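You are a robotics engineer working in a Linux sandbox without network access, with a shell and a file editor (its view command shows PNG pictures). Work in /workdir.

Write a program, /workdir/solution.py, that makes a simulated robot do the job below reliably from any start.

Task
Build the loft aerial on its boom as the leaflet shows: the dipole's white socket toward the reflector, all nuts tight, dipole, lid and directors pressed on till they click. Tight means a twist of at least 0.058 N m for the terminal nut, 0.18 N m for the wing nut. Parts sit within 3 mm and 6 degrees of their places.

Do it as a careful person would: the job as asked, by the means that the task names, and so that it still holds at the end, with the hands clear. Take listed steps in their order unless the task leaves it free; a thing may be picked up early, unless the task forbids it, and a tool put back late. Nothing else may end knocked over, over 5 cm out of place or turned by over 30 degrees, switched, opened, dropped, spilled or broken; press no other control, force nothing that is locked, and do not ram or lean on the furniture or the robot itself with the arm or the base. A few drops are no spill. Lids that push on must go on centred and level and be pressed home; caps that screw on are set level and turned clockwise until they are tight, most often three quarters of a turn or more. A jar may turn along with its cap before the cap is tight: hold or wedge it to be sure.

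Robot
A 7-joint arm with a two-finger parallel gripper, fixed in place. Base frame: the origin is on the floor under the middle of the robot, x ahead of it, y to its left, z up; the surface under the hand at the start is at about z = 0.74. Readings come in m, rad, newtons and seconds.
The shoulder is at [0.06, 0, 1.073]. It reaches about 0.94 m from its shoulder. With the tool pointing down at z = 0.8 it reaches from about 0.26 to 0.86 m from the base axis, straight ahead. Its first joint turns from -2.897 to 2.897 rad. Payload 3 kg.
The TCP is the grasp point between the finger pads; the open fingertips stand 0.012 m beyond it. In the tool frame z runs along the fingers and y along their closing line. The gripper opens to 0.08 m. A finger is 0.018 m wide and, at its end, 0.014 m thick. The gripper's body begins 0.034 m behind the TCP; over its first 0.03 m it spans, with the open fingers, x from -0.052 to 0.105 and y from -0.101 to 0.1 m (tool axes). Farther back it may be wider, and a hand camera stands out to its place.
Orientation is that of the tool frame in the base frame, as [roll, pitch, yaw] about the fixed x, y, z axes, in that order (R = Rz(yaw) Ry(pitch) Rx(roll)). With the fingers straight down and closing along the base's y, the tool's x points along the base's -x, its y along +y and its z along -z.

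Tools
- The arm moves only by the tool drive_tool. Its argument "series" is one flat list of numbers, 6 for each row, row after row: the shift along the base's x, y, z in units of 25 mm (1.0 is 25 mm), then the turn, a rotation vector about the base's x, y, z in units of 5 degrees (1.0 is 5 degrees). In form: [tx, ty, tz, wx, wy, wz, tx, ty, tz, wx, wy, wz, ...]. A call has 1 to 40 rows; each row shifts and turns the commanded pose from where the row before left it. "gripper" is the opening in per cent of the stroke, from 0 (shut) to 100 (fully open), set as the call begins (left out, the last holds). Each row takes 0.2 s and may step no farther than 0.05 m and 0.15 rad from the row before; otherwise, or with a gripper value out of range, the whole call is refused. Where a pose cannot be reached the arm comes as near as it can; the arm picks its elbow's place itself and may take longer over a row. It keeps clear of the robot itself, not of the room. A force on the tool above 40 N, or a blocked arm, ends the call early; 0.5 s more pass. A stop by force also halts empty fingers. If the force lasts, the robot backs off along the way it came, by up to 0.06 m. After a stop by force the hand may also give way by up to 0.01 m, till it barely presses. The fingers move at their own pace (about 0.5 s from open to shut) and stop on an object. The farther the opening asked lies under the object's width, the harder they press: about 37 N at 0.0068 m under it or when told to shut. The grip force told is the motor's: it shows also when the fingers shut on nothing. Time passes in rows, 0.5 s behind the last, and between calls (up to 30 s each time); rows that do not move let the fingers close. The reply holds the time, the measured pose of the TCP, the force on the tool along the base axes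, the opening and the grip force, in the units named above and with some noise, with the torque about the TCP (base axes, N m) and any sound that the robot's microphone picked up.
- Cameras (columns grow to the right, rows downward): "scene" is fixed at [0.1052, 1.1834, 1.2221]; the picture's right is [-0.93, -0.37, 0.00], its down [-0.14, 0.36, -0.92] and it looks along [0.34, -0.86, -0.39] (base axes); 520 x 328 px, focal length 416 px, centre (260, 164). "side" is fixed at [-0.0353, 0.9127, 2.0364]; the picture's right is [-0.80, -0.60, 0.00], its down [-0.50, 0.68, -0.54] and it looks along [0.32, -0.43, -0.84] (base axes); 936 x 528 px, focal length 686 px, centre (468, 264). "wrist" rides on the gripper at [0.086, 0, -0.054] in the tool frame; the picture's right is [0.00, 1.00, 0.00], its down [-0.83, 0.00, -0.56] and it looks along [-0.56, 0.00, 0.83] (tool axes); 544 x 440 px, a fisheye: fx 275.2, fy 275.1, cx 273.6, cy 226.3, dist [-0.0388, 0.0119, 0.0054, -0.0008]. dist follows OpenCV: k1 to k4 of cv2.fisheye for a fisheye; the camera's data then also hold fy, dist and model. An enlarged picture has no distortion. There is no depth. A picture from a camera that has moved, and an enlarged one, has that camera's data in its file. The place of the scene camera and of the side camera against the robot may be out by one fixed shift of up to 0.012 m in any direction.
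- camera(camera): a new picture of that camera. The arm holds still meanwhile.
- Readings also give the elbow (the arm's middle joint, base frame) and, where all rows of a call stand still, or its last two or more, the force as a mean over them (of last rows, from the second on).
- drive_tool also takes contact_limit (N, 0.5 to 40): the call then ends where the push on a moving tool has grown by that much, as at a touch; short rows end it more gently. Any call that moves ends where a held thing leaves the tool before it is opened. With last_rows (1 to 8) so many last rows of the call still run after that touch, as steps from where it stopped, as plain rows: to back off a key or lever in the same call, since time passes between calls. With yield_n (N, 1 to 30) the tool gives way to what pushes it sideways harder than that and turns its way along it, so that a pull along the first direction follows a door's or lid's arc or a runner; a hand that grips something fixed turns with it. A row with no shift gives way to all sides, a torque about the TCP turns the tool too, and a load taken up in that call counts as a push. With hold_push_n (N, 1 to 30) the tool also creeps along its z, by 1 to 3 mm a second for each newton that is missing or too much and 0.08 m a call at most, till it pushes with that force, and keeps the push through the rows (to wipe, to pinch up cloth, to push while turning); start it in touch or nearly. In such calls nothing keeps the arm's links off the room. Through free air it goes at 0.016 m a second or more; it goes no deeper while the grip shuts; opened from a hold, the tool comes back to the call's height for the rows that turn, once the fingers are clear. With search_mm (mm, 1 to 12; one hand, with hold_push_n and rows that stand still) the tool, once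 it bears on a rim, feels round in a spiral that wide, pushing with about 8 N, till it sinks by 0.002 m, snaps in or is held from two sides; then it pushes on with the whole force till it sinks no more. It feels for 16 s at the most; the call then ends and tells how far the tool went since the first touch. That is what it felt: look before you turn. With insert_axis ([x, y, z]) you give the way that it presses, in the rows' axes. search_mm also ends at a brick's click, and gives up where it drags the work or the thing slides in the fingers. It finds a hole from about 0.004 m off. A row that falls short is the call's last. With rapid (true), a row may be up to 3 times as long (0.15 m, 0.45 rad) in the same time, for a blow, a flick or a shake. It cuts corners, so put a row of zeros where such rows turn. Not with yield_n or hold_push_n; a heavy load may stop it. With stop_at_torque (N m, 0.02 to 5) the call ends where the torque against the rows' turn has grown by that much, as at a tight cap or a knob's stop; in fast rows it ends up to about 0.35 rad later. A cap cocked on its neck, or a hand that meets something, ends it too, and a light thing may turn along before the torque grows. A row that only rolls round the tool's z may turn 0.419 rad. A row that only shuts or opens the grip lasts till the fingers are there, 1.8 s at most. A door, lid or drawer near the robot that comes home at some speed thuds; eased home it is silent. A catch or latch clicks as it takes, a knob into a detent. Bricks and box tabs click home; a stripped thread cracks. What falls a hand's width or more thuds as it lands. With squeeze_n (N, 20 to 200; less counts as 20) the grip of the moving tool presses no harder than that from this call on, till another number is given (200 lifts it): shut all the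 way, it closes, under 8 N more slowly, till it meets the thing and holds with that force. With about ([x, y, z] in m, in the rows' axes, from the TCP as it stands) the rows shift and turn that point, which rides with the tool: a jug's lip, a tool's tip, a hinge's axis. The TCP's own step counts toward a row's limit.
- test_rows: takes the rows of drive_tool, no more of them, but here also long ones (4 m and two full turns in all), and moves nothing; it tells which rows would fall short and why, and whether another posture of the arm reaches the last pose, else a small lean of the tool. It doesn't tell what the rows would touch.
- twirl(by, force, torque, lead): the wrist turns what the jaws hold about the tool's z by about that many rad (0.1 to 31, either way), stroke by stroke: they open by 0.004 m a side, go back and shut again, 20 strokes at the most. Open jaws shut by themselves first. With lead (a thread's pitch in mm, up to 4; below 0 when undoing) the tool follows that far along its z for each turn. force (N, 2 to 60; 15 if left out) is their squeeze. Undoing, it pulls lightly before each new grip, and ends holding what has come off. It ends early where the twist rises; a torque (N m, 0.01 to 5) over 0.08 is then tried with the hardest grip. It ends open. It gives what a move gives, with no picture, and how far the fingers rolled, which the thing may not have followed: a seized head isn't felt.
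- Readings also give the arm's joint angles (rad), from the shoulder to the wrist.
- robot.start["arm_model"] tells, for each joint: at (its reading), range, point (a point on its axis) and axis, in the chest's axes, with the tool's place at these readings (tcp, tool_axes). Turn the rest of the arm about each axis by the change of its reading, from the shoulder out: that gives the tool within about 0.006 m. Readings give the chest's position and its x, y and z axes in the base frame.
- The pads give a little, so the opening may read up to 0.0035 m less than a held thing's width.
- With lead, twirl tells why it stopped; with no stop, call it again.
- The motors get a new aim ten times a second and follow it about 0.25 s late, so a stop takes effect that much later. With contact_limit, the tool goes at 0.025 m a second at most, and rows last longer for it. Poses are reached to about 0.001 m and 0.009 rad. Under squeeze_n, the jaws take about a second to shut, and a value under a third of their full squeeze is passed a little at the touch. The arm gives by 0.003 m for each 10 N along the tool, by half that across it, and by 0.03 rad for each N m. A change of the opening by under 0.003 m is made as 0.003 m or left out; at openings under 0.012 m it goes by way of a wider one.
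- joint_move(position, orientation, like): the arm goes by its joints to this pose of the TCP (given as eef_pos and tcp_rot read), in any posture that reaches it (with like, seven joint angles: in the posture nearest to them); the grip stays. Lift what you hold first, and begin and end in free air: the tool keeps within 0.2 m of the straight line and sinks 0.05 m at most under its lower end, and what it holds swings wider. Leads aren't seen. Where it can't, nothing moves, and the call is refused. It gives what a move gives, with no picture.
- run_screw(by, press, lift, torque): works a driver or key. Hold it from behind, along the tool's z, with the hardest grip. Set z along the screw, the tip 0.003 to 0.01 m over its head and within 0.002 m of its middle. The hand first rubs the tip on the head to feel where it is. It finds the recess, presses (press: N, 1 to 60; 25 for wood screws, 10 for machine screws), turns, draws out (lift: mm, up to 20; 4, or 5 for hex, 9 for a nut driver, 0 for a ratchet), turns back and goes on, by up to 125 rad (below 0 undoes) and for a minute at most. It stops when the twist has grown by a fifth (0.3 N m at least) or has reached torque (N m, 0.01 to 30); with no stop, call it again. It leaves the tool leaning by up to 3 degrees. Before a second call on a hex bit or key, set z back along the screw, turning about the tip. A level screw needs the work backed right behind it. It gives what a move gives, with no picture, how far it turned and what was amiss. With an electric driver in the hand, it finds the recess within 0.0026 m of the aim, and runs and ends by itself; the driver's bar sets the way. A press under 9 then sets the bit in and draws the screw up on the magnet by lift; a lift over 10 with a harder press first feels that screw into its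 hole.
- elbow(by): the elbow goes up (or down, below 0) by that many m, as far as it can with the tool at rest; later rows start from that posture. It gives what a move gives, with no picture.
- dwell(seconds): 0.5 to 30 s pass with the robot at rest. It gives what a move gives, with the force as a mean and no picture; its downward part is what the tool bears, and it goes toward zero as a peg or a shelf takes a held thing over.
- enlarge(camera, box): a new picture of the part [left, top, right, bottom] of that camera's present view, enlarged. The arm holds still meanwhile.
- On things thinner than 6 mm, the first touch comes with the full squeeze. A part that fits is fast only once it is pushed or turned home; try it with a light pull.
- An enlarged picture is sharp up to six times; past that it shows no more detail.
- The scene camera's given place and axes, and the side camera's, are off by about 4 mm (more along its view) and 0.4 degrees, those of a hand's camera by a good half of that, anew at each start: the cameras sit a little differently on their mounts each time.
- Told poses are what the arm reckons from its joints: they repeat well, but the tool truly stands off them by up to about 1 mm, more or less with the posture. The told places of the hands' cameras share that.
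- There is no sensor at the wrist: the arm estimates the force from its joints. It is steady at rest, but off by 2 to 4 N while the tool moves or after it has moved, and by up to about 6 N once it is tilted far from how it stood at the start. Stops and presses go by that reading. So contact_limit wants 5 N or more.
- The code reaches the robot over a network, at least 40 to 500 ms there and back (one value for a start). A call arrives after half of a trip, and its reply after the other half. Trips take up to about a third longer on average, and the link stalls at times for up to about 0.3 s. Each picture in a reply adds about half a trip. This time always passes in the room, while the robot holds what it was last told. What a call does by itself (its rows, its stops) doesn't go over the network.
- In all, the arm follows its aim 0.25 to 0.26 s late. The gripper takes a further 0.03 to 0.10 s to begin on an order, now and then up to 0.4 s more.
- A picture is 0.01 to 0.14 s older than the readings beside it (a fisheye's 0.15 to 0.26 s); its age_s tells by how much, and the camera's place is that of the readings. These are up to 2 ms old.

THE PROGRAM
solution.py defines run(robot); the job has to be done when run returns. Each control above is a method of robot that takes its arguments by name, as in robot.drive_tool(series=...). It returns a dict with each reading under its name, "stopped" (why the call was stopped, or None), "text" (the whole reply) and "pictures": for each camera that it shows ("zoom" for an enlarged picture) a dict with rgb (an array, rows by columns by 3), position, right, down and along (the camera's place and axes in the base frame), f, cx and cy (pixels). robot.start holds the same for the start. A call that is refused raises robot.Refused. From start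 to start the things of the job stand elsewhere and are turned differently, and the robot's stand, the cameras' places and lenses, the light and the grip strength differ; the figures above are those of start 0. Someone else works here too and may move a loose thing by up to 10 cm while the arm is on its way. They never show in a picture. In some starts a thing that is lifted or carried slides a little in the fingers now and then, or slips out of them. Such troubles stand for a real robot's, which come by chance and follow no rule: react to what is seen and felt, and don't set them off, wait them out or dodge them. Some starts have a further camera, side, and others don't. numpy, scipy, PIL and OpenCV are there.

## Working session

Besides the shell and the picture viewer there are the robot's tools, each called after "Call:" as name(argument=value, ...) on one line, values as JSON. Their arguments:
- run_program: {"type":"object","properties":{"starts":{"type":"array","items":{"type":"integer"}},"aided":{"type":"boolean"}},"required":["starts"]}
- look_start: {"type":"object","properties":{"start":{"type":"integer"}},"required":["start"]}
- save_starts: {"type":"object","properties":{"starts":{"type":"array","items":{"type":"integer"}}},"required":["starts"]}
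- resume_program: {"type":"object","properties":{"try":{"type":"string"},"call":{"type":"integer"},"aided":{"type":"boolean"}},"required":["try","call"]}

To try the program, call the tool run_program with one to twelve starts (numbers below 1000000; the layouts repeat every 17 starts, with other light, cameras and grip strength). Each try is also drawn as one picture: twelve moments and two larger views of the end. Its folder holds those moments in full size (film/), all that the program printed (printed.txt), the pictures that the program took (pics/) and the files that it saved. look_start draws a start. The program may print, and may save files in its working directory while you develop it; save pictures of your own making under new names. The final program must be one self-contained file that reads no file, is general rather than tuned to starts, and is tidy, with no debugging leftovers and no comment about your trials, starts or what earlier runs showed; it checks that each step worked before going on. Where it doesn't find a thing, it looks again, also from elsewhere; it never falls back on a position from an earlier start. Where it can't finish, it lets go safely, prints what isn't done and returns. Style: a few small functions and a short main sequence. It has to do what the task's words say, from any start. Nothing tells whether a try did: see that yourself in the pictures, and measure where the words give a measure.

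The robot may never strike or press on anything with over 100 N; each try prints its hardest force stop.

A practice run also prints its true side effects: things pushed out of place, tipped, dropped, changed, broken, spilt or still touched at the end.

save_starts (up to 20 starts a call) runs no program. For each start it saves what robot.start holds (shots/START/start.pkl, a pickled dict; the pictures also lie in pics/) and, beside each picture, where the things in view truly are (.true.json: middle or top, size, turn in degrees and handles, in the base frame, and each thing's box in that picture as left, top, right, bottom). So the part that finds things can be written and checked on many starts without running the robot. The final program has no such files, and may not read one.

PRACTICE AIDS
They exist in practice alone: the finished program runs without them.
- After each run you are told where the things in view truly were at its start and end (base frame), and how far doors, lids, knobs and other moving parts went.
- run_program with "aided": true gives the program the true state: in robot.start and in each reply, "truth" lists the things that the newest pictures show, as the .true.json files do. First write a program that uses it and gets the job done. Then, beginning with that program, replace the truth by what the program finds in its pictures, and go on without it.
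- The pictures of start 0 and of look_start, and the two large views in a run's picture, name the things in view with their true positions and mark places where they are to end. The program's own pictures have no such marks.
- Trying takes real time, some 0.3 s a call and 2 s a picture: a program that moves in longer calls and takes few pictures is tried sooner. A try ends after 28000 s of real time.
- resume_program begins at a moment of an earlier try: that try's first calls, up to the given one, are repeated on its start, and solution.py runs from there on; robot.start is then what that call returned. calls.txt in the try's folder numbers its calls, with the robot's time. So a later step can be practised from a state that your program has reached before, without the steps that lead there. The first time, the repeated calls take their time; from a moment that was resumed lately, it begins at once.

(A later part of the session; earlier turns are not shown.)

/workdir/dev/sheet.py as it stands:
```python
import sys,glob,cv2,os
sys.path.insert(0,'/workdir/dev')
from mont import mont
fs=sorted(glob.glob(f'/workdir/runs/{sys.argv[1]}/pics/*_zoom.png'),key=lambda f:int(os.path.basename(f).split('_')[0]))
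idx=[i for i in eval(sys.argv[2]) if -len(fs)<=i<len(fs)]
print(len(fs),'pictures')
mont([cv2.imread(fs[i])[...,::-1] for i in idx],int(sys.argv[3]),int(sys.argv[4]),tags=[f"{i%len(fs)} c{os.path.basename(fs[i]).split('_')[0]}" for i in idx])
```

View /workdir/tmp/m.png

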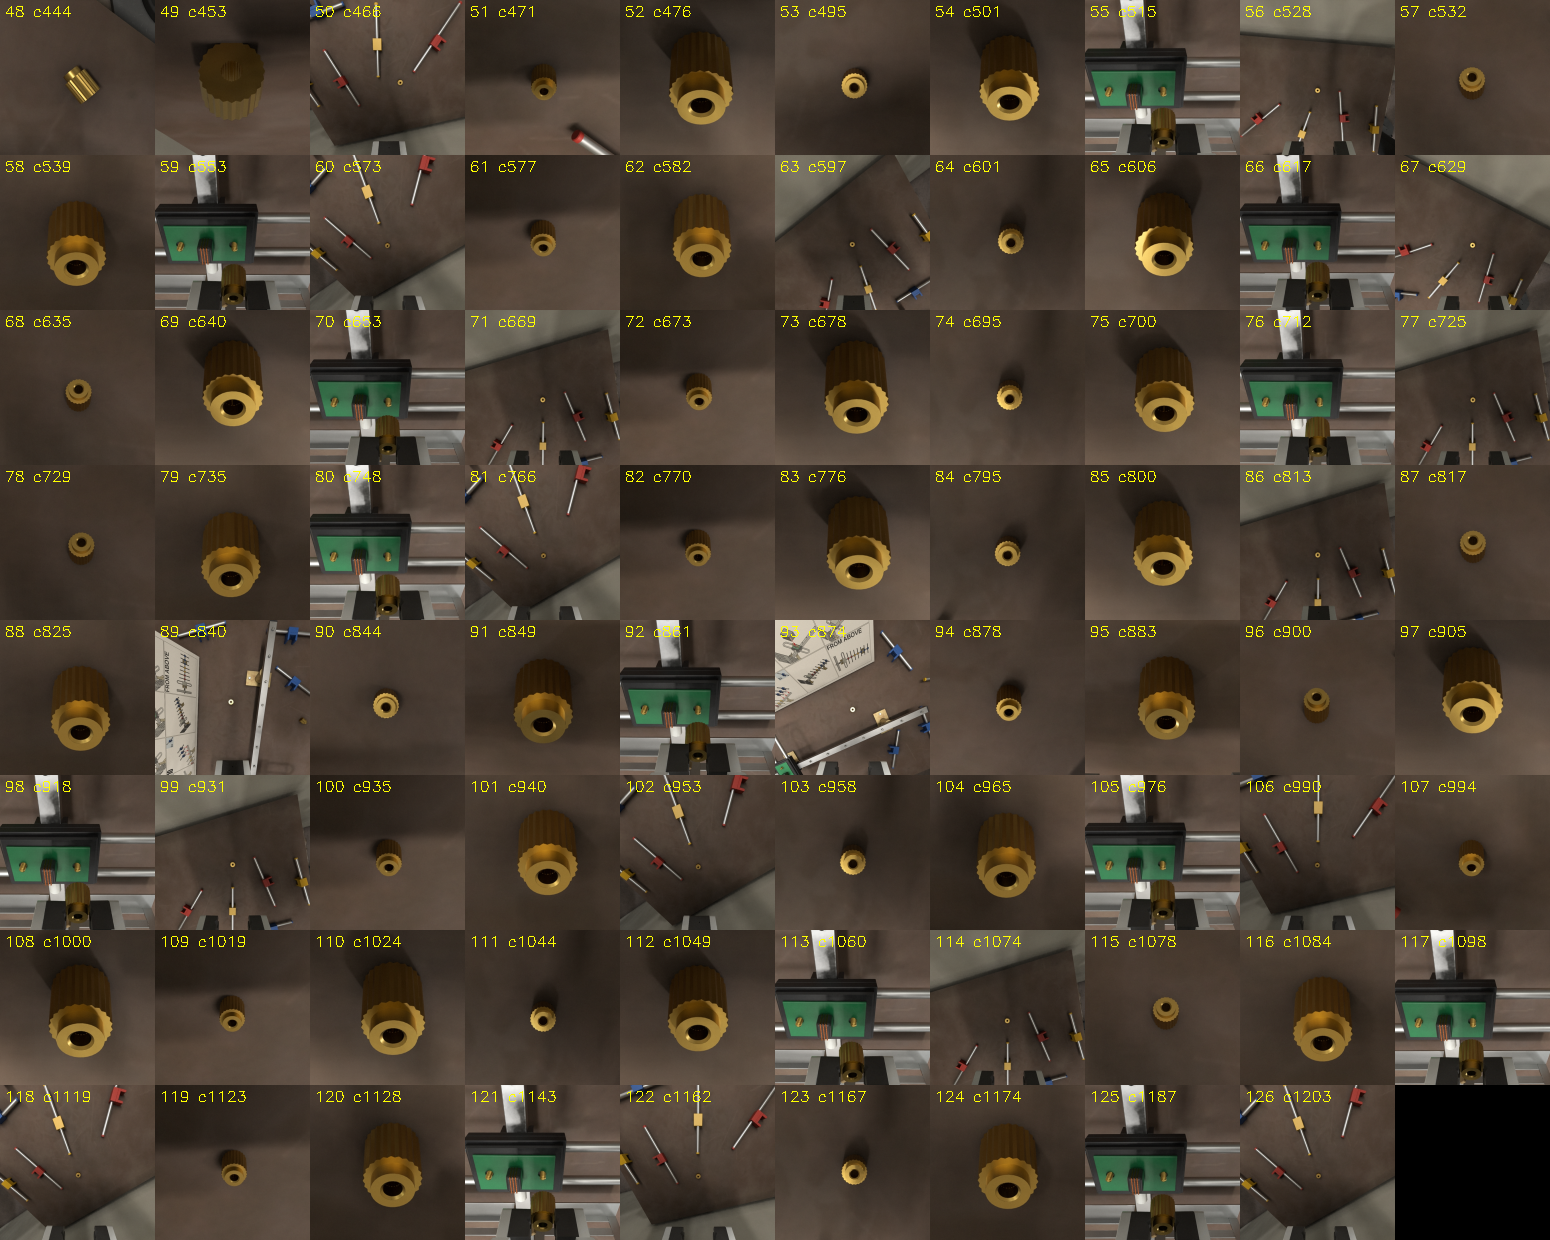

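```bash
cd /workdir && python dev/sheet.py 058_start328 "[55,59,66,70,76,80,92,98]" 4 390; cp tmp/m.png tmp/m1.png; python dev/sheet.py 058_start327 "range(30,80)" 10 150; ls runs/058_start328/pics | head -8; sed -n 1,181p src/b_models.py
```

```text
127 pictures
115 pictures
000_scene.json
000_scene.png
000_side.json
000_side.png
000_wrist.json
000_wrist.png
003_zoom.json
003_zoom.png


# ---------------------------------------------------------------- the aerial, the leaflet and the hand (mm)

SIDES = (-1, 1)
LOOKS_LIKE = {"black": "light", "yellow": "gold"}
TABLE_Z, BOOM_HEIGHT = 0.7404, 0.08
WALL_X, WALL_Y, TABLE_FRONT = 0.845, 0.50, -0.22
DIPOLE_X, TERMINAL_Y = 80, 19
DIRECTOR_X = (140, 190, 240, 290, 340, 390, 440)


def boom_shape():
    """Origin at the foot of the stud, x toward the directors."""
    solids = [("light", box((-58.5, 454.5), (-7.3, 7.3), (-14.8, 0))), ("light", post(0, 0, (-1, 10.5), 3))]
    solids += [("black", box(x, (-7.5, 7.5), (-15, 0.1))) for x in ((-61, -58.5), (454.5, 457))]
    solids += [("light", post(x, 0, (-1, 4.3), 2.5)) for x in (DIPOLE_X,) + DIRECTOR_X]
    for x in (39.5, 364.5):
        solids += [("foot", box((x - 19.6, x + 19.6), (-34.6, 34.6), (-80, -75.6))),
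                   ("foot", post(x, 0, (-76, -15), 11))]
    return Shape(solids, 1.5)


def reflector_shape():
    """Origin under the bracket's hole, where it rests on the boom."""
    solids = [("light", box((-43, 17), (-9.7, 9.7), (0, 2))), ("hole", post(0, 0, (1.9, 2.05), 3.9))]
    solids += [("mirror", box((-44.8, -42.8), (-120, 120), (z, z + 9.8))) for z in (20.2, 40.2)]
    solids += [("mirror", box((-44.8, -42.8), (-22, 22), (0, 50)))]
    for s in SIDES:
        solids += [("mirror", box((-43, 17), (7.8 * s, 9.7 * s), (-12, 1))),
                   ("light", box((-43, -17.3), (12 * s, 120 * s), (-40, -38.4)))]
        solids += [("mirror", box((-44.8, -42.8), (12 * s, 120 * s), (z, z + 9.8))) for z in (-40, -19.9, 0.1)]
        solids += [("mirror", box((-44.8, -42.8), (a * s, b * s), (-40, 50))) for a, b in ((9, 22), (111, 120))]
    return Shape(solids, 1.5)


def wing_nut_shape():
    wing = np.array([(6.4, 1.1), (11.5, 3.3), (17.1, 12), (16, 17.7), (11.5, 17.9), (6.4, 9.7)])
    return Shape([("gold", post(0, 0, (0, 9.2), 6.9))]
                 + [("gold", plate(wing * (s, 1), (-1.5, 1.5))) for s in SIDES], 0.5)


def dipole_shape():
    """Origin where it rests on the boom; the socket points along -x."""
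    solids = [("black", box((-23.8, 23.8), (-34.8, 34.8), (0, 12))),
              ("black", box((-21.7, 21.7), (-32.7, 32.7), (11, 15))), ("light", rod((-23, 0, 7), (-38, 0, 7), 5))]
    arc = [(16 * np.cos(a), 102 + 16 * np.sin(a)) for a in np.linspace(0, np.pi, 5)]
    for s in SIDES:
        solids += [("black", box((-20, 20), (7.8 * s, 11 * s), (-12, 1))),
                   ("gold", post(0, TERMINAL_Y * s, (14, 24), 2)),
                   ("tube", rod((16 * s, -102, 8), (16 * s, 102, 8), 4, sides=8))]
        solids += [("tube", rod((a[0], s * a[1], 8), (b[0], s * b[1], 8), 4, sides=8)) for a, b in zip(arc, arc[1:])]
    return Shape(solids, 1.0)


def board_shape():
    solids = [("green", box((-16, 16), (-28, 28), (0, 1.6))), ("coil", box((-7, 7), (-5, 5), (1, 13.6)))]
    return Shape(solids + [("hole", post(0, TERMINAL_Y * s, (-0.05, 1.65), 2.85)) for s in SIDES], 0.7)


def terminal_nut_shape():
    return Shape([("gold", post(0, 0, (0, 5), 5.1)), ("gold", post(0, 0, (3.8, 18.2), 7.1)),
                  ("hole", post(0, 0, (-0.05, 18.25), 2.2))], 0.5)


def lid_shape():
    """The thin second solid stands for the rim of its opening."""
    return Shape([("light", box((-23.8, 23.8), (-34.8, 34.8), (0, 30))),
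                  ("light", box((-21.8, 21.8), (-32.8, 32.8), (-0.05, 0.1)))], 1.0)


def director_shape(colour, length):
    """Origin where it rests on the boom; the rod lies along y."""
    solids = [(colour, box((-9.9, 9.9), (-11.9, 11.9), (0, 16.7)))]
    solids += [(colour, box((-9.9, 9.9), (7.9 * s, 11.9 * s), (-12, 0))) for s in SIDES]
    for s in SIDES:
        joint = (0, s * (length / 2 - 4), 10.8)
        solids += [("tube", rod((0, 11 * s, 10.8), joint, 4, sides=8)),
                   (colour, rod(joint, (0, s * length / 2, 10.8), 4.5, sides=12))]
    return Shape(solids, 0.8)


def leaflet_shape():
    """Origin in the middle of its lower edge; it leans back along x."""
    return Shape([("paper", plate(((0, 0), (1, 4), (147, 269), (149, 268), (3, 0)), (-210, 210))),
                  ("prop", plate(((10, 0), (135, 240), (193, 0)), (-170, 170))),
                  ("prop", box((3, 193), (-218, 218), (0, 1)))], 3.0)


def finger_shape():
    """What the camera sees of a finger, with its pad's face at y = 0."""
    return Shape([("pad", box((-8.65, 8.65), (-0.3, 9.1), (-7.5, 7.5))),
                  ("finger", box((-8.65, 8.65), (9.1, 14), (-7.5, 7.5))),
                  ("shank", np.vstack([box((-8.65, 8.65), (8, 15), (-7.5,)), box((-10, 10), (19, 33), (-27,))]))], 0.4)


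@functools.lru_cache(maxsize=None)
def hand_shape(opening, seen=False):
    """The room that the hand takes up, in the tool's frame, or just what of it the camera sees."""
    y, solids = opening / 2, [box((-21, 21), (-103, 103), (-50, -34.5))]
    for s in SIDES:
        solids += [box((-9, 9), (s * y, s * (y + 15)), (-7.5, 9 if seen else 12)),
                   np.vstack([box((-9, 9), (s * y, s * (y + 15)), (-4,)),
                              box((-10, 10), (s * (y + 8), s * (y + (32 if seen else 25.5))), (-22, -34))])]
    if not seen:
        solids += [box((-32, 32), (-104, 104), (-115, -50)), box((-52, 52), (-90, 90), (-165, -115)),
                   plate(((94, -47), (115, -76), (95, -90), (73, -61)), (-16, 16)),
                   box((30, 90), (-8, 8), (-105, -68)), box((-53, -30), (-30, 30), (-90, -43))]
    return Shape([("hand", solid) for solid in solids], 20.0)


BOOM, LEAFLET, FINGER = boom_shape(), leaflet_shape(), finger_shape()
FLOOR = Shape([("floor", box((-600, 900), (-900, 1000 * TABLE_FRONT), (-1, 0)))], 200.0)
NEXT_TABLE = Shape([("clutter", box((-560, -420), (-200, 85), (0, 25)))], 3.0)


class Hold:
    """A place for the TCP on a part and the axis that the fingers close along. A firm hold serves
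    for mounting. To clear the table, the hand may take it higher by its slack. In a rough hold the
    part may turn as the fingers close, by about its twist."""

    def __init__(self, point, axis, width, firm=False, slack=4.5, twist=0.0):
        self.point, self.axis, self.width = np.array(point) * MM, axis, width * MM
        self.firm, self.slack, self.twist, self.rough = firm, slack * MM, twist, bool(twist)


class Kind:
    """A kind of part. Its rests are the ways it can lie on a table: upright, then tipped ever
    farther; the first few are usual. Its twins are the turns about its upright that leave it the same."""

    def __init__(self, name, shape, colour, holds=(), tips=(), usual=1, twins=(0, 180)):
        self.name, self.shape, self.colour, self.holds, self.usual = name, shape, colour, holds, usual
        self.twins = [turn(Z, angle) for angle in twins]
        self.middle = (shape.low + shape.high) / 2
        self.radius = np.linalg.norm(shape.corners - self.middle, axis=1).max()
        self.rests = [self.resting(T) for T in (np.eye(4), *tips)]

    def resting(self, T):
        """The turned part with its middle over the origin and its lowest point at z = 0."""
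        return shift(*-apply(T, self.middle)[:2], -apply(T, self.shape.corners)[:, 2].min()) @ T


def director_kind(colour, length):
    holds = [Hold((0, 0, z), X, 19.8, firm=True) for z in (13, 23)]
    holds += [Hold((17 * s, 0, 3.2), Y, 23.8, slack=2.5) for s in SIDES]
    holds += [Hold((0, 0, z), Y, 23.8, slack=6.5) for z in (-4.5, -9)]
    holds += [Hold((0, y * s, 10.8), axis, 8, slack=10)
              for y in (25, 42, length / 2 - 6) for s in SIDES for axis in (X, Z)]
    return Kind(f"{colour} director", director_shape(colour, length), LOOKS_LIKE.get(colour, colour), holds,
                tips=[turn(Y, 90), turn(Y, 180)], usual=2)


REFLECTOR = Kind("reflector", reflector_shape(), "light", tips=[turn(Y, 39), turn(Y, -90)], twins=(0,), holds=[
    Hold((-43.8, 0, 38), X, 2, firm=True), Hold((0, 0, -4), Y, 19.4, slack=10),
    *(Hold((-43.8, 45 * s, 45), X, 2) for s in SIDES)])
WING_NUT = Kind("wing nut", wing_nut_shape(), "gold", usual=5,
                tips=[turn(X, 90) @ turn(Z, roll) for roll in (0, 18.5, -18.5)] + [turn(X, 121)], holds=[
    Hold((0, 0, 15.5), Y, 13.8, firm=True), Hold((0, 0, 14.5), X, 34.2, slack=14), Hold((0, 0, 6.6), Z, 13.3, slack=10),
    *(Hold((-2.3 * s, 0, 10.5), turn(Y, 38 * s)[:3, 0], 30.3, slack=10) for s in SIDES)])
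DIPOLE = Kind("dipole", dipole_shape(), "light", tips=[turn(Y, a) for a in (90, 158, 197.5)], twins=(0,), holds=[
    Hold((0, 0, 10), Y, 69.6, firm=True), Hold((-35, 0, 7), Y, 10, slack=10), Hold((-40, 0, 9), Y, 10),
    *(Hold((0, y * s, 8), X, width) for y, width in ((22, 47.6), (48, 40), (66, 40), (82, 40)) for s in SIDES)])
BOARD = Kind("matching board", board_shape(), "green", tips=[turn(Y, 127), turn(X, 152.5), turn(Y, 180)], holds=[
    Hold((0, 0, 15), X, 14, firm=True), Hold((0, 0, 17), Y, 10),
    Hold((0, 0, 0.8), X, 32, slack=8), Hold((0, 0, 0.8), Y, 56, slack=8)])
TERMINAL_NUT = Kind("terminal nut", terminal_nut_shape(), "gold", tips=[turn(X, 90), turn(X, 180)], usual=2,
                    twins=range(0, 360, 30), holds=[
    *(Hold((0, 0, 24.7), turn(Z, angle)[:3, 0], 14, firm=True) for angle in range(0, 180, 30)),
    Hold((0, 0, 11), X, 14, slack=10), Hold((0, 0, 9), Z, 18, slack=10)])
LID = Kind("lid", lid_shape(), "light", tips=[turn(Y, 90), turn(X, 90), turn(Y, 180)], holds=[
    Hold((0, 0, 22), X, 47.6, firm=True), Hold((0, 0, 22), Y, 69.6, slack=10),
    *(Hold((0, 22 * s, 22), X, 47.6, slack=10) for s in SIDES)])
LONG, MEDIUM, SHORT = director_kind("red", 170), director_kind("yellow", 150), director_kind("blue", 130)
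LOOK_ALIKES = ((LONG,), (SHORT,), (BOARD,), (MEDIUM, WING_NUT, TERMINAL_NUT), (LID, DIPOLE, REFLECTOR))
SHEET = Kind("leaflet", LEAFLET, "paper", twins=(0,))

# The leaflet's steps: each kind with its seat in the boom's frame.
STEPS = [(kind, shift(*np.array(seat) * MM)) for kind, seat in (
    (REFLECTOR, (0, 0, 0)), (WING_NUT, (0, 0, 2)), (DIPOLE, (DIPOLE_X, 0, 0)), (BOARD, (DIPOLE_X, 0, 16)),
    *((TERMINAL_NUT, (DIPOLE_X, TERMINAL_Y * s, 17.6)) for s in SIDES), (LID, (DIPOLE_X, 0, 12)),
    *zip([LONG] * 2 + [MEDIUM] * 2 + [SHORT] * 3, [(x, 0, 0) for x in DIRECTOR_X]))]
```

View /workdir/tmp/m1.png

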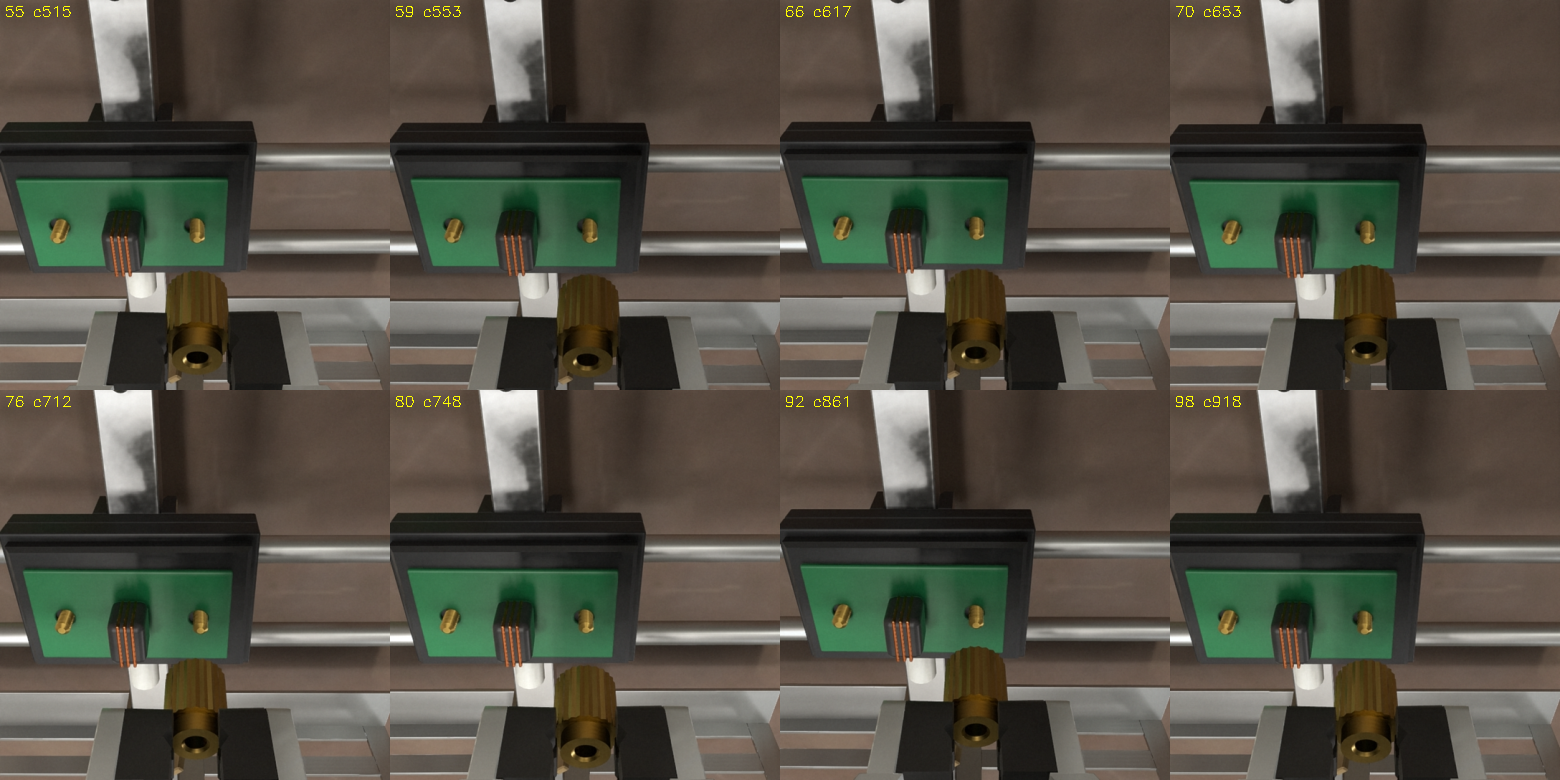

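View /workdir/tmp/m.png

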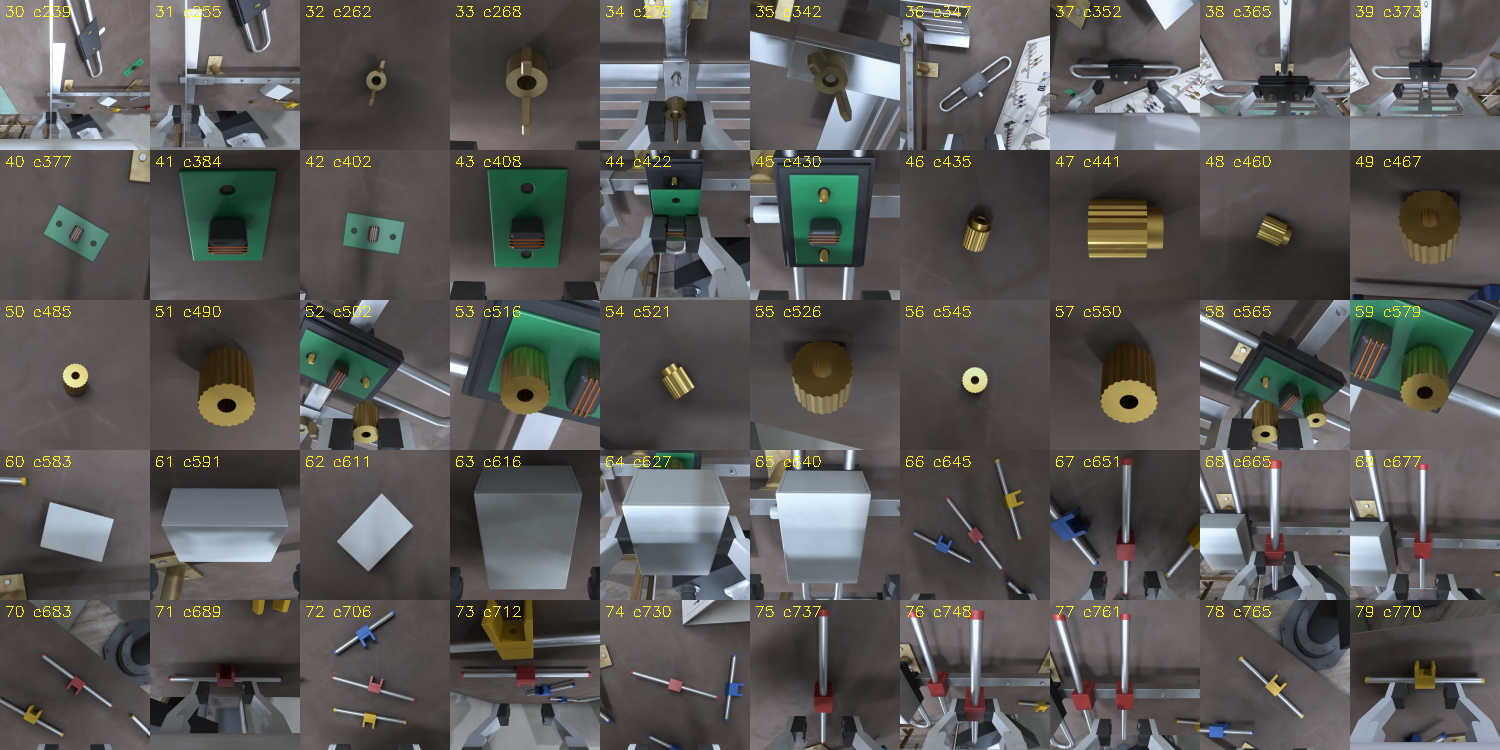

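```bash
cd /workdir && cat src/c_fit.py src/f_find.py
```

```text
# ---------------------------------------------------------------- pictures

COLOURS = ("light", "paper", "gold", "red", "blue", "green")
VAGUE = ("tube", "coil", "prop", "shank", "hand")


def ramp(value, start, end):
    return np.clip((value - start) / (end - start), 0, 1)


def near_glare(white, gold, size):
    """Where brass mirrors a lamp: the white patches on it, up to size pixels across, with their yellow halos."""
    count, labels, stats, _ = cv2.connectedComponentsWithStats(np.uint8(white > 0.5))
    touches = np.bincount(labels[cv2.dilate(gold, np.ones((5, 5))) > 0.5], minlength=count) > 3
    glare = np.uint8(touches & (stats[:, 2:4].max(1) < size) & (stats[:, 4] > size ** 2 / 40))[labels]
    return cv2.dilate(glare, np.ones((int(size / 8) * 2 + 1,) * 2)) > 0


def colour_maps(rgb, table_colour, glare_size):
    """How much each pixel looks like each of COLOURS, judged by its hue against the table's."""
    red, green, blue = np.moveaxis(np.log(rgb + 8) - np.log(table_colour + 8), -1, 0)
    u, v = red - green, blue - green
    greyer, yellower = 0.62 * v - 0.79 * u, -0.62 * u - 0.79 * v
    light = ramp(greyer, 0.06, 0.13) * ramp(greyer, 0.36, 0.28) * ramp(np.abs(yellower), 0.12, 0.07)
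    bright = ramp(np.minimum(red, blue), 0.4, 0.65)
    white = bright * ramp(yellower, 0.11, 0.06)
    paper = cv2.morphologyEx(ramp(green - np.median(green), 0.3, 0.6), cv2.MORPH_CLOSE, np.ones((15, 15)))
    gold = ramp(yellower, 0.04, 0.11) * ramp(u, -0.26, -0.2)
    gold = np.where(near_glare(white, gold, glare_size), np.maximum(bright, gold * ramp(yellower, 0.13, 0.2)), gold)
    return np.dstack([np.maximum(light, white), paper, gold, ramp(u, 0.12, 0.28) * ramp(v, -0.3, -0.2),
                      ramp(v, 0.2, 0.3), ramp(u, -0.25, -0.4) * ramp(v, 0.1, 0.03)]).astype(np.float32)


class View:
    """An enlarged (undistorted) picture of the hand's camera with the poses that go with it."""

    def __init__(self, picture, tool, camera, opening, table_colour):
        self.rgb, self.tool, self.camera, self.opening = picture["rgb"], tool, camera, opening
        self.f, self.centre = picture["f"], np.array([picture["cx"], picture["cy"]]) - 0.5
        self.smooth = cv2.GaussianBlur(self.rgb.astype(np.float32), (0, 0), 0.9)
        self.middle_colour = np.median(self.smooth[::4, ::4], axis=(0, 1))
        self.colours = colour_maps(self.smooth, self.middle_colour if table_colour is None else table_colour,
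                                   4 + 0.026 * self.f / (self.eye[2] - TABLE_Z))
        self.layers = np.dstack([self.smooth, 100 * self.colour("gold"), 100 * self.colour("paper")]).astype(np.float32)

    eye = property(lambda self: self.camera[:3, 3])

    def colour(self, name):
        return self.colours[..., COLOURS.index(name)]

    def project(self, points):
        q = apply(inv(self.camera), points)
        return self.centre + self.f * q[..., :2] / np.maximum(q[..., 2:], 1e-3)

    def shows(self, pixels, border=3):
        return ((pixels > border) & (pixels < np.array(self.rgb.shape[1::-1]) - 1 - border)).all(-1)

    def fingers(self):
        return [(FINGER, self.tool @ turn(Z, a) @ shift(y=self.opening / 2)) for a in (0, 180)]

    def hand(self):
        return [(hand_shape(round(self.opening / MM), seen=True), self.tool)]

    def top_view(self, image, frame, cells):
        """An image of this view laid onto the plane z = 0 of a frame (rows y, columns x)."""
        grid = np.stack(np.meshgrid(cells, cells, [0.0]), -1)[:, :, 0]
        return cv2.remap(image, self.project(apply(frame, grid)).astype(np.float32), None, cv2.INTER_LINEAR)

    def uncovered(self, things, margin=2):
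        """1 where the picture shows none of the things, else 0."""
        mask = np.ones(self.rgb.shape[:2], np.float32)
        for shape, T in things:
            for solid in shape.solids:
                points = apply(T, solid)
                if apply(inv(self.camera), points)[:, 2].max() > 0.01:
                    fill(mask, self.project(points), 0)
        return cv2.erode(mask, np.ones((2 * margin + 1,) * 2))


def fill(image, pixels, value):
    cv2.fillConvexPoly(image, cv2.convexHull((np.clip(pixels, -3e4, 3e4) * 8).astype(np.int32)), value, shift=3)


def camera_pose(picture):
    T = shift(*picture["position"])
    T[:3, :3] = Rotation.from_matrix(np.column_stack([picture[k] for k in ("right", "down", "along")])).as_matrix()
    return T


# ---------------------------------------------------------------- fitting models to a picture's edges

def outline(view, shape, T, blockers, limit=500):
    """Indices of the shape's edge points that the view shows. Of brass only the rim counts."""
    eye = apply(inv(T), view.eye)
    sight = eye - shape.points
    front_a, front_b = (shape.face_a * sight).sum(1) > 0, (shape.face_b * sight).sum(1) > 0
    crease = shape.sharp & front_a & (shape.edge_colours != "gold")
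    index = np.flatnonzero(((front_a != front_b) | crease) & ~np.isin(shape.edge_colours, VAGUE))
    index = index[view.shows(view.project(apply(T, shape.points[index])))]
    index = index[::len(index) // (3 * limit) + 1]
    index = index[~shape.hides(shape.points[index], eye)]
    index = index[np.unique(view.project(apply(T, shape.points[index])) // 4, axis=0, return_index=True)[1]]
    for other, pose in blockers:
        local = apply(inv(pose) @ T, shape.points[index])
        index = index[~other.hides(local, apply(inv(pose), view.eye), 0.5 * MM)]
    return index


class Edges:
    """The steps in brightness or colour found across each visible model edge, within three widths."""

    def __init__(self, view, shape, T, blockers, width):
        index = outline(view, shape, T, blockers)
        self.points = shape.points[index]
        self.pixels = view.project(apply(T, self.points))
        along = view.project(apply(T, self.points + 0.1 * MM * shape.tangents[index])) - self.pixels
        along /= np.linalg.norm(along, axis=1, keepdims=True) + 1e-9
        self.normals = along[:, ::-1] * (1, -1)
        self.offsets = self.strengths = np.zeros((0, 1))
        self.width = 1.0
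        if len(index):
            self.width = max(1.0, width * view.f / np.median(np.linalg.norm(apply(T, self.points) - view.eye, axis=1)))
            reach = int(3 * self.width) + 2
            gold, paper = (shape.edge_colours[index] == name for name in ("gold", "paper"))
            layers = np.column_stack([~(gold | paper)] * 3 + [gold, paper])[:, None]
            self.search(view, along, np.arange(-reach, reach + 1), layers)

    def search(self, view, along, steps, layers):
        line = self.pixels[:, None] + steps[:, None] * self.normals[:, None]
        profile = layers * sum(cv2.remap(view.layers, (line + k * along[:, None]).astype(np.float32), None,
                                         cv2.INTER_LINEAR, borderMode=cv2.BORDER_REPLICATE) for k in (-2, 0, 2)) / 3
        slope = np.linalg.norm(profile[:, 2:] - profile[:, :-2], axis=2)
        before, here, after = slope[:, :-2], slope[:, 1:-1], slope[:, 2:]
        peak = (here > before) & (here >= after)
        self.offsets = steps[2:-2] + peak * 0.5 * (after - before) / (np.abs(2 * here - before - after) + 1e-6)
        contrast = (here / (profile[:, 2:-2].sum(2) / 3 + np.where(layers[..., 0], 40, 150))) ** 2
        self.strengths = peak * contrast / (contrast + 0.15 ** 2)

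    def misfit(self, view, T):
        """How far each edge point has moved across its edge, in widths."""
        return ((view.project(apply(T, self.points)) - self.pixels) * self.normals).sum(1) / self.width

    def match(self, misfit):
        """The way to the likeliest step from each edge point, and how far to trust it."""
        way = self.offsets / self.width - misfit[:, None]
        weight = self.strengths * np.exp(-0.5 * way ** 2)
        total = weight.sum(1)
        return (weight * way).sum(1) / (total + 1e-9), total / (total + 0.25)


def fit(scene, spread, widths, start=0.0):
    """Finds the parameters for which scene(parameters), a list of (view, shape, pose, blockers),
    lies best on the pictures' edges, looking for them within ever smaller widths (mm). Returns them
    with the share of edge points that found an edge."""
    spread = np.asarray(spread, float)
    values = np.zeros(len(spread)) + start
    for width in widths:
        edges = [Edges(*item, width * MM) for item in scene(values)]

        def misfits(at):
            return [e.misfit(view, T) for e, (view, _, T, _) in zip(edges, scene(at))]

        here = np.concatenate(misfits(values))
        if len(here) < 10:
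            return values, 0.0
        slopes = np.column_stack([(np.concatenate(misfits(values + 0.01 * step)) - here) / 0.01
                                  for step in np.diag(spread)])
        for _ in range(6):
            way, trust = np.hstack([e.match(m) for e, m in zip(edges, misfits(values))])
            weighted = slopes.T * trust / 9
            values = values + spread * np.linalg.solve(weighted @ slopes + np.eye(len(spread)),
                                                       weighted @ way - values / spread)
    return values, float(np.mean(trust > 0.4))


# ---------------------------------------------------------------- finding things

def spot_boom(view, height):
    """The best place in a wide view for a bright bar of the boom's length: (score, pose)."""
    grey = np.log(view.smooth.min(2) + 10)
    cells = np.arange(-0.6, 0.6, 0.003)
    along = np.r_[[-0.5] * 10, [1.0] * 171, [-0.5] * 10].astype(np.float32) / 171
    best = (0.0, None)
    for yaw in np.arange(0, 180, 1.0):
        frame = shift(*view.camera[:2, 3], height) @ turn(Z, yaw)
        level = view.top_view(grey, frame, cells)
        sides = np.maximum(np.roll(level, 6, 0), np.roll(level, -6, 0))
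        ridge = np.clip((level - sides) / 0.5, 0, 1) * (np.minimum(np.roll(level, 8, 0), np.roll(level, -8, 0)) > 0)
        score = cv2.sepFilter2D(ridge, -1, along, np.ones(3, np.float32) / 3, borderType=cv2.BORDER_CONSTANT)
        row, column = np.unravel_index(score.argmax(), score.shape)
        if score[row, column] > best[0]:
            best = score[row, column], frame @ shift(cells[column], cells[row])
    return best


def find_boom(arm):
    """Looks over the table from high up, first where the fixed camera is aimed. The stud's end of
    the boom is the one on the robot's left."""
    scene = camera_pose(arm.robot.start["pictures"]["scene"])
    aimed_at = scene[:3, 3] + scene[:3, 2] * (TABLE_Z - scene[2, 3]) / scene[2, 2]
    for offset in (15, 40, -5, 65, 25, 5):
        bearing = heading(aimed_at) + offset
        goal = pointing_down(apply(turn(Z, bearing), (0.6, 0, 1.22)), bearing, -15)
        arm.swing(goal, arm.kinematics.postures(goal[None])[0][0])
        view = arm.picture((70, 30, 474, 300))
        score, middle = spot_boom(view, TABLE_Z + BOOM_HEIGHT)
        if score > 0.85:
            boom = middle @ turn(Z, 180 * (np.cross(middle[:3, 3], middle[:3, 0])[2] > 0)) @ shift(-0.198)
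            values, _ = fit(lambda at: [(view, BOOM, on_table(boom, at), view.fingers())],
                            (0.01, 0.01, 1e-5, 0.02), (8, 4, 2, 1))
            return on_table(boom, values)
    raise Trouble("the boom was not found")


def on_table(T, values):
    """The pose shifted along the base's axes and turned about the upright through it."""
    return shift(*(T[:3, 3] + values[:3])) @ turn(Z, np.degrees(values[3])) @ shift(*-T[:3, 3]) @ T


def calibrate(arm, bench):
    """Finds the boom's pose and the camera's true place on the hand, from pictures of the fingers
    and of the boom with the hand rolled three ways. Tells whether the pictures bear them out."""
    views = []
    for x, rolls in ((0.05, (1.2, -0.9, -3.0)), (0.35, (-3.0, -0.9, 1.2))):
        spot = apply(bench.boom, (x, -0.02, 0.22))
        posture = arm.kinematics.postures(pointing_down(spot, heading(spot))[None])[0][0]
        for posture[6] in rolls:
            arm.swing(arm.kinematics.forward(posture[None])[0][0], posture)
            views.append(arm.look(apply(bench.boom, [(x - 0.11, 0, 0), (x + 0.11, 0, 0)]), 0.02))
    fingers = [arm.look(apply(arm.tool, (0, 0.047 * s, 0)), 0.02) for s in SIDES]

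    def scene(values):
        for view in views + fingers:
            view.camera = view.tool @ arm.told_mount @ nudge(values[4:])
        boom = on_table(bench.boom, values)
        return ([(view, BOOM, boom, view.fingers()) for view in views]
                + [(view, FINGER, T, []) for view in fingers for _, T in view.fingers()])

    spread = (0.01, 0.01, 0.00015, 0.02) + (0.004,) * 3 + (0.005,) * 3
    values, _ = fit(lambda values: scene(values)[:len(views)], spread, (5, 3, 1.5, 0.7))
    values, share = fit(scene, spread, (1.5, 0.7, 0.3, 0.15, 0.1), values)
    bench.boom, arm.correction = on_table(bench.boom, values), nudge(values[4:])
    arm.table_colour = np.median([view.middle_colour for view in views], axis=0)
    return share > 0.6


class Sighting:
    """A place where a kind of part explains a picture's colours: over an area (m2) in all, and so
    well (up to 1) for the share of it that is in sight. Its edges are the share that was found, and
    its weight is what all that speaks for it."""

    def __init__(self, kind, pose, area, quality, in_sight):
        self.kind, self.pose, self.area, self.quality, self.in_sight = kind, pose, area, quality, in_sight
        self.edges = self.weight = 0.0

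    sure = property(lambda self: self.in_sight > 0.5 and self.edges > 0.5 and self.quality + self.edges > 1.15)


def stencil(kind, T, eye, frame, cells):
    """The part as the eye sees it against the frame's plane, in three layers: the faces of its own
    colour, its tubes, and a rim round it where its colour should not be. A standing screen mirrors the table."""
    labels, eye, T = np.zeros((len(cells),) * 2, np.uint8), apply(inv(frame), eye), inv(frame) @ T
    looks = {**LOOKS_LIKE, "mirror": "mirror" if upright(T) else "light"}
    solids = [(apply(T, solid), looks.get(c, c)) for solid, c in zip(kind.shape.solids, kind.shape.colours)]
    for points, colour in sorted(solids, key=lambda solid: solid[0][:, 2].max() - (solid[1] == "mirror")):
        cast = eye[:2] + (points[:, :2] - eye[:2]) * eye[2] / np.maximum(eye[2] - points[:, 2:], 0.01)
        fill(labels, (cast - cells[0]) / (cells[1] - cells[0]), {kind.colour: 1, "tube": 2}.get(colour, 3))
    rim = cv2.dilate(labels, np.ones((7, 7))).astype(bool) & (labels == 0)
    return np.dstack([labels == 1, labels == 2, rim]).astype(np.float32)


def search(view, open_sight, table, kind, rest, spot, reach):
    """The best sighting, within a reach of a spot, of a kind of part in one of its rests, and the best
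    one with it facing the other way."""
    cell = np.clip(kind.radius / 45, 0.5 * MM, 5 * MM)
    own, grey = view.colour(kind.colour), view.colour("light")
    evidence = np.dstack([2 * own - 1, 1.3 * grey - 0.3, -own, np.ones_like(own)]) * open_sight[..., None]
    frame = shift(*spot[:2], table[2, 3] + 0.01)
    slant = np.linalg.norm((view.eye - spot)[:2]) / (view.eye - spot)[2]
    size = int((kind.radius + slant * (kind.shape.high - kind.shape.low)[2]) / cell) + 4
    slack = int(reach / cell) + 1
    laid = view.top_view(evidence, frame, cell * np.arange(-size - slack, size + slack + 1))
    colours, sight = np.ascontiguousarray(laid[..., :3]), laid[..., 3]

    def attempt(yaw):
        T = shift(*spot[:2], table[2, 3]) @ turn(Z, yaw) @ rest
        layers = stencil(kind, T, view.eye, frame, cell * np.arange(-size, size + 1))
        scores = cv2.matchTemplate(colours, layers, cv2.TM_CCORR)
        row, column = np.unravel_index(scores.argmax(), scores.shape)
        body = layers[..., 0] + 0.6 * layers[..., 1]
        seen = (body * sight[row:row + len(body), column:column + len(body)]).sum()
        return Sighting(kind, shift(cell * (column - slack), cell * (row - slack)) @ T, scores.max() * cell ** 2,
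                        scores.max() / (seen + 1), seen / (body.sum() + 1))

    def polished(yaws):
        return max((attempt(yaw + step) for yaw in yaws[:3] for step in (0, -5, -2.5, 2.5, 5)),
                   key=lambda found: found.area)

    span = 360 // (len(kind.twins) if abs(rest[2, 2]) > 0.99 else 1)
    ranked = sorted(range(0, span, 10), key=lambda yaw: -attempt(yaw).area)
    opposite = [yaw for yaw in ranked if span == 360 and abs(wrap(yaw - ranked[0])) > 90]
    return [polished(yaws) for yaws in ([yaw for yaw in ranked if yaw not in opposite], opposite) if yaws]


def about_middle(kind, T, values):
    """The pose shifted and turned about the part's middle, along and about the base's axes."""
    middle = apply(T, kind.middle)
    return shift(*middle) @ nudge(values) @ shift(*-middle) @ T


def upright(T):
    return bool(T[2, 2] > 0.94)


def refine(view, kind, T, blockers, reach=3.0, rise=0.05):
    """Fits a part that rests on the table to the view's edges, within a reach along the table and a
    rise across it (mm)."""
    def pose(values):
        return about_middle(kind, T, np.r_[values[:3], 0, 0, values[3]])

    values, share = fit(lambda at: [(view, kind.shape, pose(at), view.hand() + blockers)],
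                        (reach * MM, reach * MM, rise * MM, 0.1), np.geomspace(reach / 2, 0.35, 4))
    return pose(values * (1, 1, 0, 1)), share


def faces_about(view, kind, T, blockers):
    """Whether the view shows an upright dipole's white socket on the other side than the pose has it."""
    light = np.maximum(view.colour("light"), 1 - view.uncovered(blockers + view.hand()))
    pixels = view.project(apply(T, box((-0.035, -0.032, 0.032, 0.035), (-0.002, 0.002), (0.01,))))
    own_side, other_side = cv2.remap(light, np.float32(pixels).reshape(2, 4, 2), None, cv2.INTER_LINEAR).mean(1)
    return kind is DIPOLE and upright(T) and view.shows(pixels).all() and other_side > own_side + 0.5


def identify(view, bench, others, kinds, tumbled, spot, reach):
    """The likeliest sighting near a spot of one of the kinds, in a usual rest unless it has tumbled."""
    open_sight = view.uncovered(others + view.hand())
    sightings = [sighting for kind in kinds for rest in kind.rests[:None if kind in tumbled else kind.usual]
                 for sighting in search(view, open_sight, bench.table, kind, rest, spot, reach + 0.4 * kind.radius)]
    most = max(sighting.area * (sighting.in_sight > 0.5) for sighting in sightings)
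    likely = [sighting for sighting in sightings if sighting.area > 0.7 * most and sighting.quality > 0.25]
    for sighting in likely:
        kind = sighting.kind
        sighting.pose, sighting.edges = refine(view, kind, sighting.pose, others, max(3.0, 40 * kind.radius))
        if faces_about(view, kind, sighting.pose, others):
            sighting.pose = sighting.pose @ turn(Z, 180)
        seen_edges = len(outline(view, kind.shape, sighting.pose, others))
        sighting.weight = sighting.area * (sighting.edges - 0.5) * seen_edges
    log('   hyp', [(s.kind.name[:3], round(np.degrees(np.arccos(np.clip(s.pose[2, 2], -1, 1)))), round(57 * s.pose[2, 0]), round(float(s.area * 1e4), 1), round(float(s.quality), 2), round(s.edges, 2), round(float(s.weight * 1e2), 1)) for s in sightings if s.edges])
    return max(sightings, key=lambda sighting: (sighting.sure, sighting.weight))


def spot_leaflet(view, bench):
    """The leaflet's pose as a wide view shows it, or None."""
    spot, open_sight = apply(bench.table, (0.2, 0.29, 0)), view.uncovered(bench.things() + view.hand())
    for reach in (0.14, 0.06, 0.03, 0.02):
        found = search(view, open_sight, bench.table, SHEET, SHEET.rests[0], spot, reach)[0]
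        spot = apply(found.pose, SHEET.middle) * (1, 1, 0) + spot * Z
    pose, share = refine(view, SHEET, found.pose, bench.things(), 10.0)
    log('leaflet', found.quality, found.in_sight, share, check(SHEET, pose))
    return pose if found.quality > 0.6 and found.in_sight > 0.6 and share > 0.6 else None


def on_bench(bench, kind, points):
    """Whether the middle of such a part may be at the points. The large ones may reach over to
    the next table, which holds other things."""
    x, y, _ = apply(inv(bench.table), points).T
    return (x > (-0.5 if kind.radius > 0.1 else -0.35)) & (x < WALL_X - 0.01) & (y > TABLE_FRONT) & (y < WALL_Y - 0.01)


def patches(view, bench, kind):
    """The middles of the unexplained patches of a kind's colour, the largest first."""
    cell, frame = 0.002, bench.table @ shift(0.2, 0.0, 0.01)
    cells = np.arange(-0.7, 0.7, cell)
    laid = view.top_view(view.colour(kind.colour) * view.uncovered(bench.things() + view.hand()), frame, cells)
    _, _, stats, middles = cv2.connectedComponentsWithStats(np.uint8(cv2.GaussianBlur(laid, (0, 0), 1.0) > 0.5))
    areas = stats[1:, cv2.CC_STAT_AREA] * cell ** 2
    spots = apply(frame, np.c_[middles[1:] * cell + cells[0], np.zeros(len(areas))])
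    likely = (areas > 0.0035 * kind.radius) & on_bench(bench, kind, spots)
    return spots[likely][np.argsort(-areas[likely])]


def in_view(view, kind, pose, blockers):
    """The share of a part that a view should show."""
    points = apply(pose, kind.shape.cloud)
    shown = view.shows(view.project(points))
    for shape, T in view.hand() + blockers:
        shown[shown] = ~shape.hides(apply(inv(T), points[shown]), apply(inv(T), view.eye))
    return shown.mean()


def notice(view, bench):
    """Forgets the loose parts that the view shows to be gone, and finds in it those that are missing."""
    for part in bench.loose():
        others = bench.things(part)
        if in_view(view, part.kind, part.pose, others) > 0.7:
            pose, share = refine(view, part.kind, part.pose, others)
            if share <= 0.5: log('FORGET', part.kind.name, share, check(part.kind, part.pose))
            part.pose = pose
            if share <= 0.5:
                part.lose(part.middle)
    for kinds in LOOK_ALIKES:
        tried = []
        while len(tried) < 10 and (missing := {part.kind: part for part in bench.missing() if part.kind in kinds}):
            spots = [spot for spot in patches(view, bench, kinds[-1])
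                     if all(np.linalg.norm(spot - t) > 0.01 for t in tried)]
            if not spots:
                break
            tried.append(spots[0])
            tumbled = {part.kind for part in bench.missing() if part.tumbled}
            found = identify(view, bench, bench.things(), kinds, tumbled, spots[0], 0.008)
            log('   try', found.kind.name, found.sure, found.quality, found.in_sight, found.edges, apply(inv(bench.table), spots[0])[:2])
            middle = apply(found.pose, found.kind.middle)
            if found.sure and found.kind in missing and on_bench(bench, found.kind, middle):
                part = missing[found.kind]
                part.pose, part.glimpsed = found.pose, found.in_sight < 0.8
                log('found', found.kind.name, found.quality, found.in_sight, found.edges, check(found.kind, found.pose))


# ---------------------------------------------------------------- finding a part that lies on or against other things

def colour_volume(views, kind, others, corner, cell, size):
    """For each cell of a block of space, how far the views agree (-1 to 1) that it holds something
    of a kind's colour, or a tube."""
    grid = corner + cell * np.moveaxis(np.indices(size), 0, -1).reshape(size[0], -1, 3)
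    total = 0.0
    for view in views:
        evidence = np.dstack([2 * view.colour(name) - 0.8 for name in (kind.colour, "light")])
        evidence *= view.uncovered(others + view.hand())[..., None]
        total += cv2.remap(evidence, view.project(grid).astype(np.float32), None, cv2.INTER_LINEAR) - 0.2
    volume = gaussian_filter(total.reshape(*size, 2) / len(views), (0.7, 0.7, 0.7, 0))
    return volume - 0.8 * gaussian_filter(np.maximum(volume, 0), (3, 3, 3, 0))


def coloured_points(kind, rng):
    """Points about a part's middle on its solids of its own colour (layer 0) and on its tubes (layer 1)."""
    found = []
    for solid, colour in zip(kind.shape.solids, kind.shape.colours):
        look = {**LOOKS_LIKE, "mirror": "light"}.get(colour, colour)
        if look in (kind.colour, "tube"):
            points = rng.choice(face_points(ConvexHull(solid), 0.7 * MM), int(np.ptp(solid, axis=0).max() / MM * 10))
            found.append(np.c_[points - kind.middle, np.full(len(points), look == "tube")])
    chosen = rng.permutation(np.vstack(found))[:160]
    return np.float32(chosen[:, :3]), np.int32(chosen[:, 3])


def guess_poses(views, kind, others, spot, reach=0.2, cell=0.003):
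    """Poses, unlike each other, in which a part would fill the cells of its colour round a spot."""
    corner, size = np.r_[spot[:2] - reach, TABLE_Z - cell], (int(2 * reach / cell),) * 2 + (int(0.18 / cell),)
    volume, rng = colour_volume(views, kind, others, corner, cell, size), np.random.default_rng(0)
    points, layers = coloured_points(kind, rng)

    def score(turns, middles):
        turned = points @ np.float32(turns.as_matrix()).transpose(0, 2, 1)
        cells = (turned + np.float32(middles - corner)[:, None]) / cell
        i, j, k = np.moveaxis(np.clip(np.int32(cells + 0.5), 0, np.int32(size) - 1), -1, 0)
        return np.where(k > 0, volume[i, j, k, layers], -1).mean(1)

    filled = corner + cell * np.argwhere(volume[..., 0] >= volume[..., 0].max() - 0.5 * abs(volume[..., 0].max()))
    turns = Rotation.random(60000, random_state=0)
    middles = rng.choice(filled, len(turns)) - turns.apply(rng.choice(points[layers == 0], len(turns)))
    best = np.argsort(-score(turns, middles))[:600]
    turn_steps = np.minimum(0.6, 0.02 / np.ptp(points, axis=0)[[1, 0, 1]])
    for spread in np.geomspace(2, 0.15, 24):
        copies, steps = np.repeat(best, 20), spread * rng.normal(size=(20 * len(best), 6))
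        steps[::20] = 0
        turns = turns[copies] * Rotation.from_rotvec(steps[:, 3:] * turn_steps)
        middles = middles[copies] + 0.006 * steps[:, :3]
        scores = score(turns, middles)
        best = scores.reshape(-1, 20).argmax(1) + 20 * np.arange(len(best))
    poses = []
    for i in best[np.argsort(-scores[best])]:
        T = nudge(np.r_[middles[i], turns[i].as_rotvec()]) @ shift(*-kind.middle)
        gaps = (gap(T, other @ twin) for other in poses for twin in kind.twins)
        if len(poses) < 32 and all(distance > 0.008 or angle > 15 for distance, angle in gaps):
            poses.append(T)
    return poses


def find_in_space(views, bench, part, spot):
    """Gives the part the pose near a spot that best fits its edges to several views, whichever way
    up and on whatever it lies, if there is a good one."""
    kind, others, room, most = part.kind, bench.things(part), bench.room(part), 0.0
    for guess in guess_poses(views, kind, others + [(FLOOR, bench.table)], spot):
        values, share = fit(lambda at: [(view, kind.shape, about_middle(kind, guess, at), view.hand() + others)
                                        for view in views],
                            (6 * MM,) * 3 + (0.4,) * 3, (4, 3, 2, 1.2, 0.7, 0.35))
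        pose = about_middle(kind, guess, values)
        over_table, from_things = room.over_table(kind.shape, pose), room.around(kind.shape, pose)
        off_rest = min(np.abs(np.abs(pose[2, :3]) - np.abs(rest[2, :3])).max() for rest in kind.rests)
        leans = bool(over_table > 2.5 * MM or off_rest > 0.07)
        seen_edges = sum(len(outline(view, kind.shape, pose, view.hand() + others)) for view in views)
        weight = (share - 0.7) * seen_edges - 15 * (leans and from_things > 5 * MM)
        if share > 0.55: log('   space', kind.name, round(share, 2), round(weight), round(over_table * 1000, 1), round(from_things * 1000, 1), 'seen', round(np.mean([in_view(view, kind, pose, others) for view in views]), 2), check(kind, pose))
        if (weight > most and abs(min(over_table, from_things)) < 5 * MM
                and on_bench(bench, kind, apply(pose, kind.middle))
                and np.mean([in_view(view, kind, pose, others) for view in views]) > 0.3):
            part.pose, part.leans, most = pose, leans, weight
```

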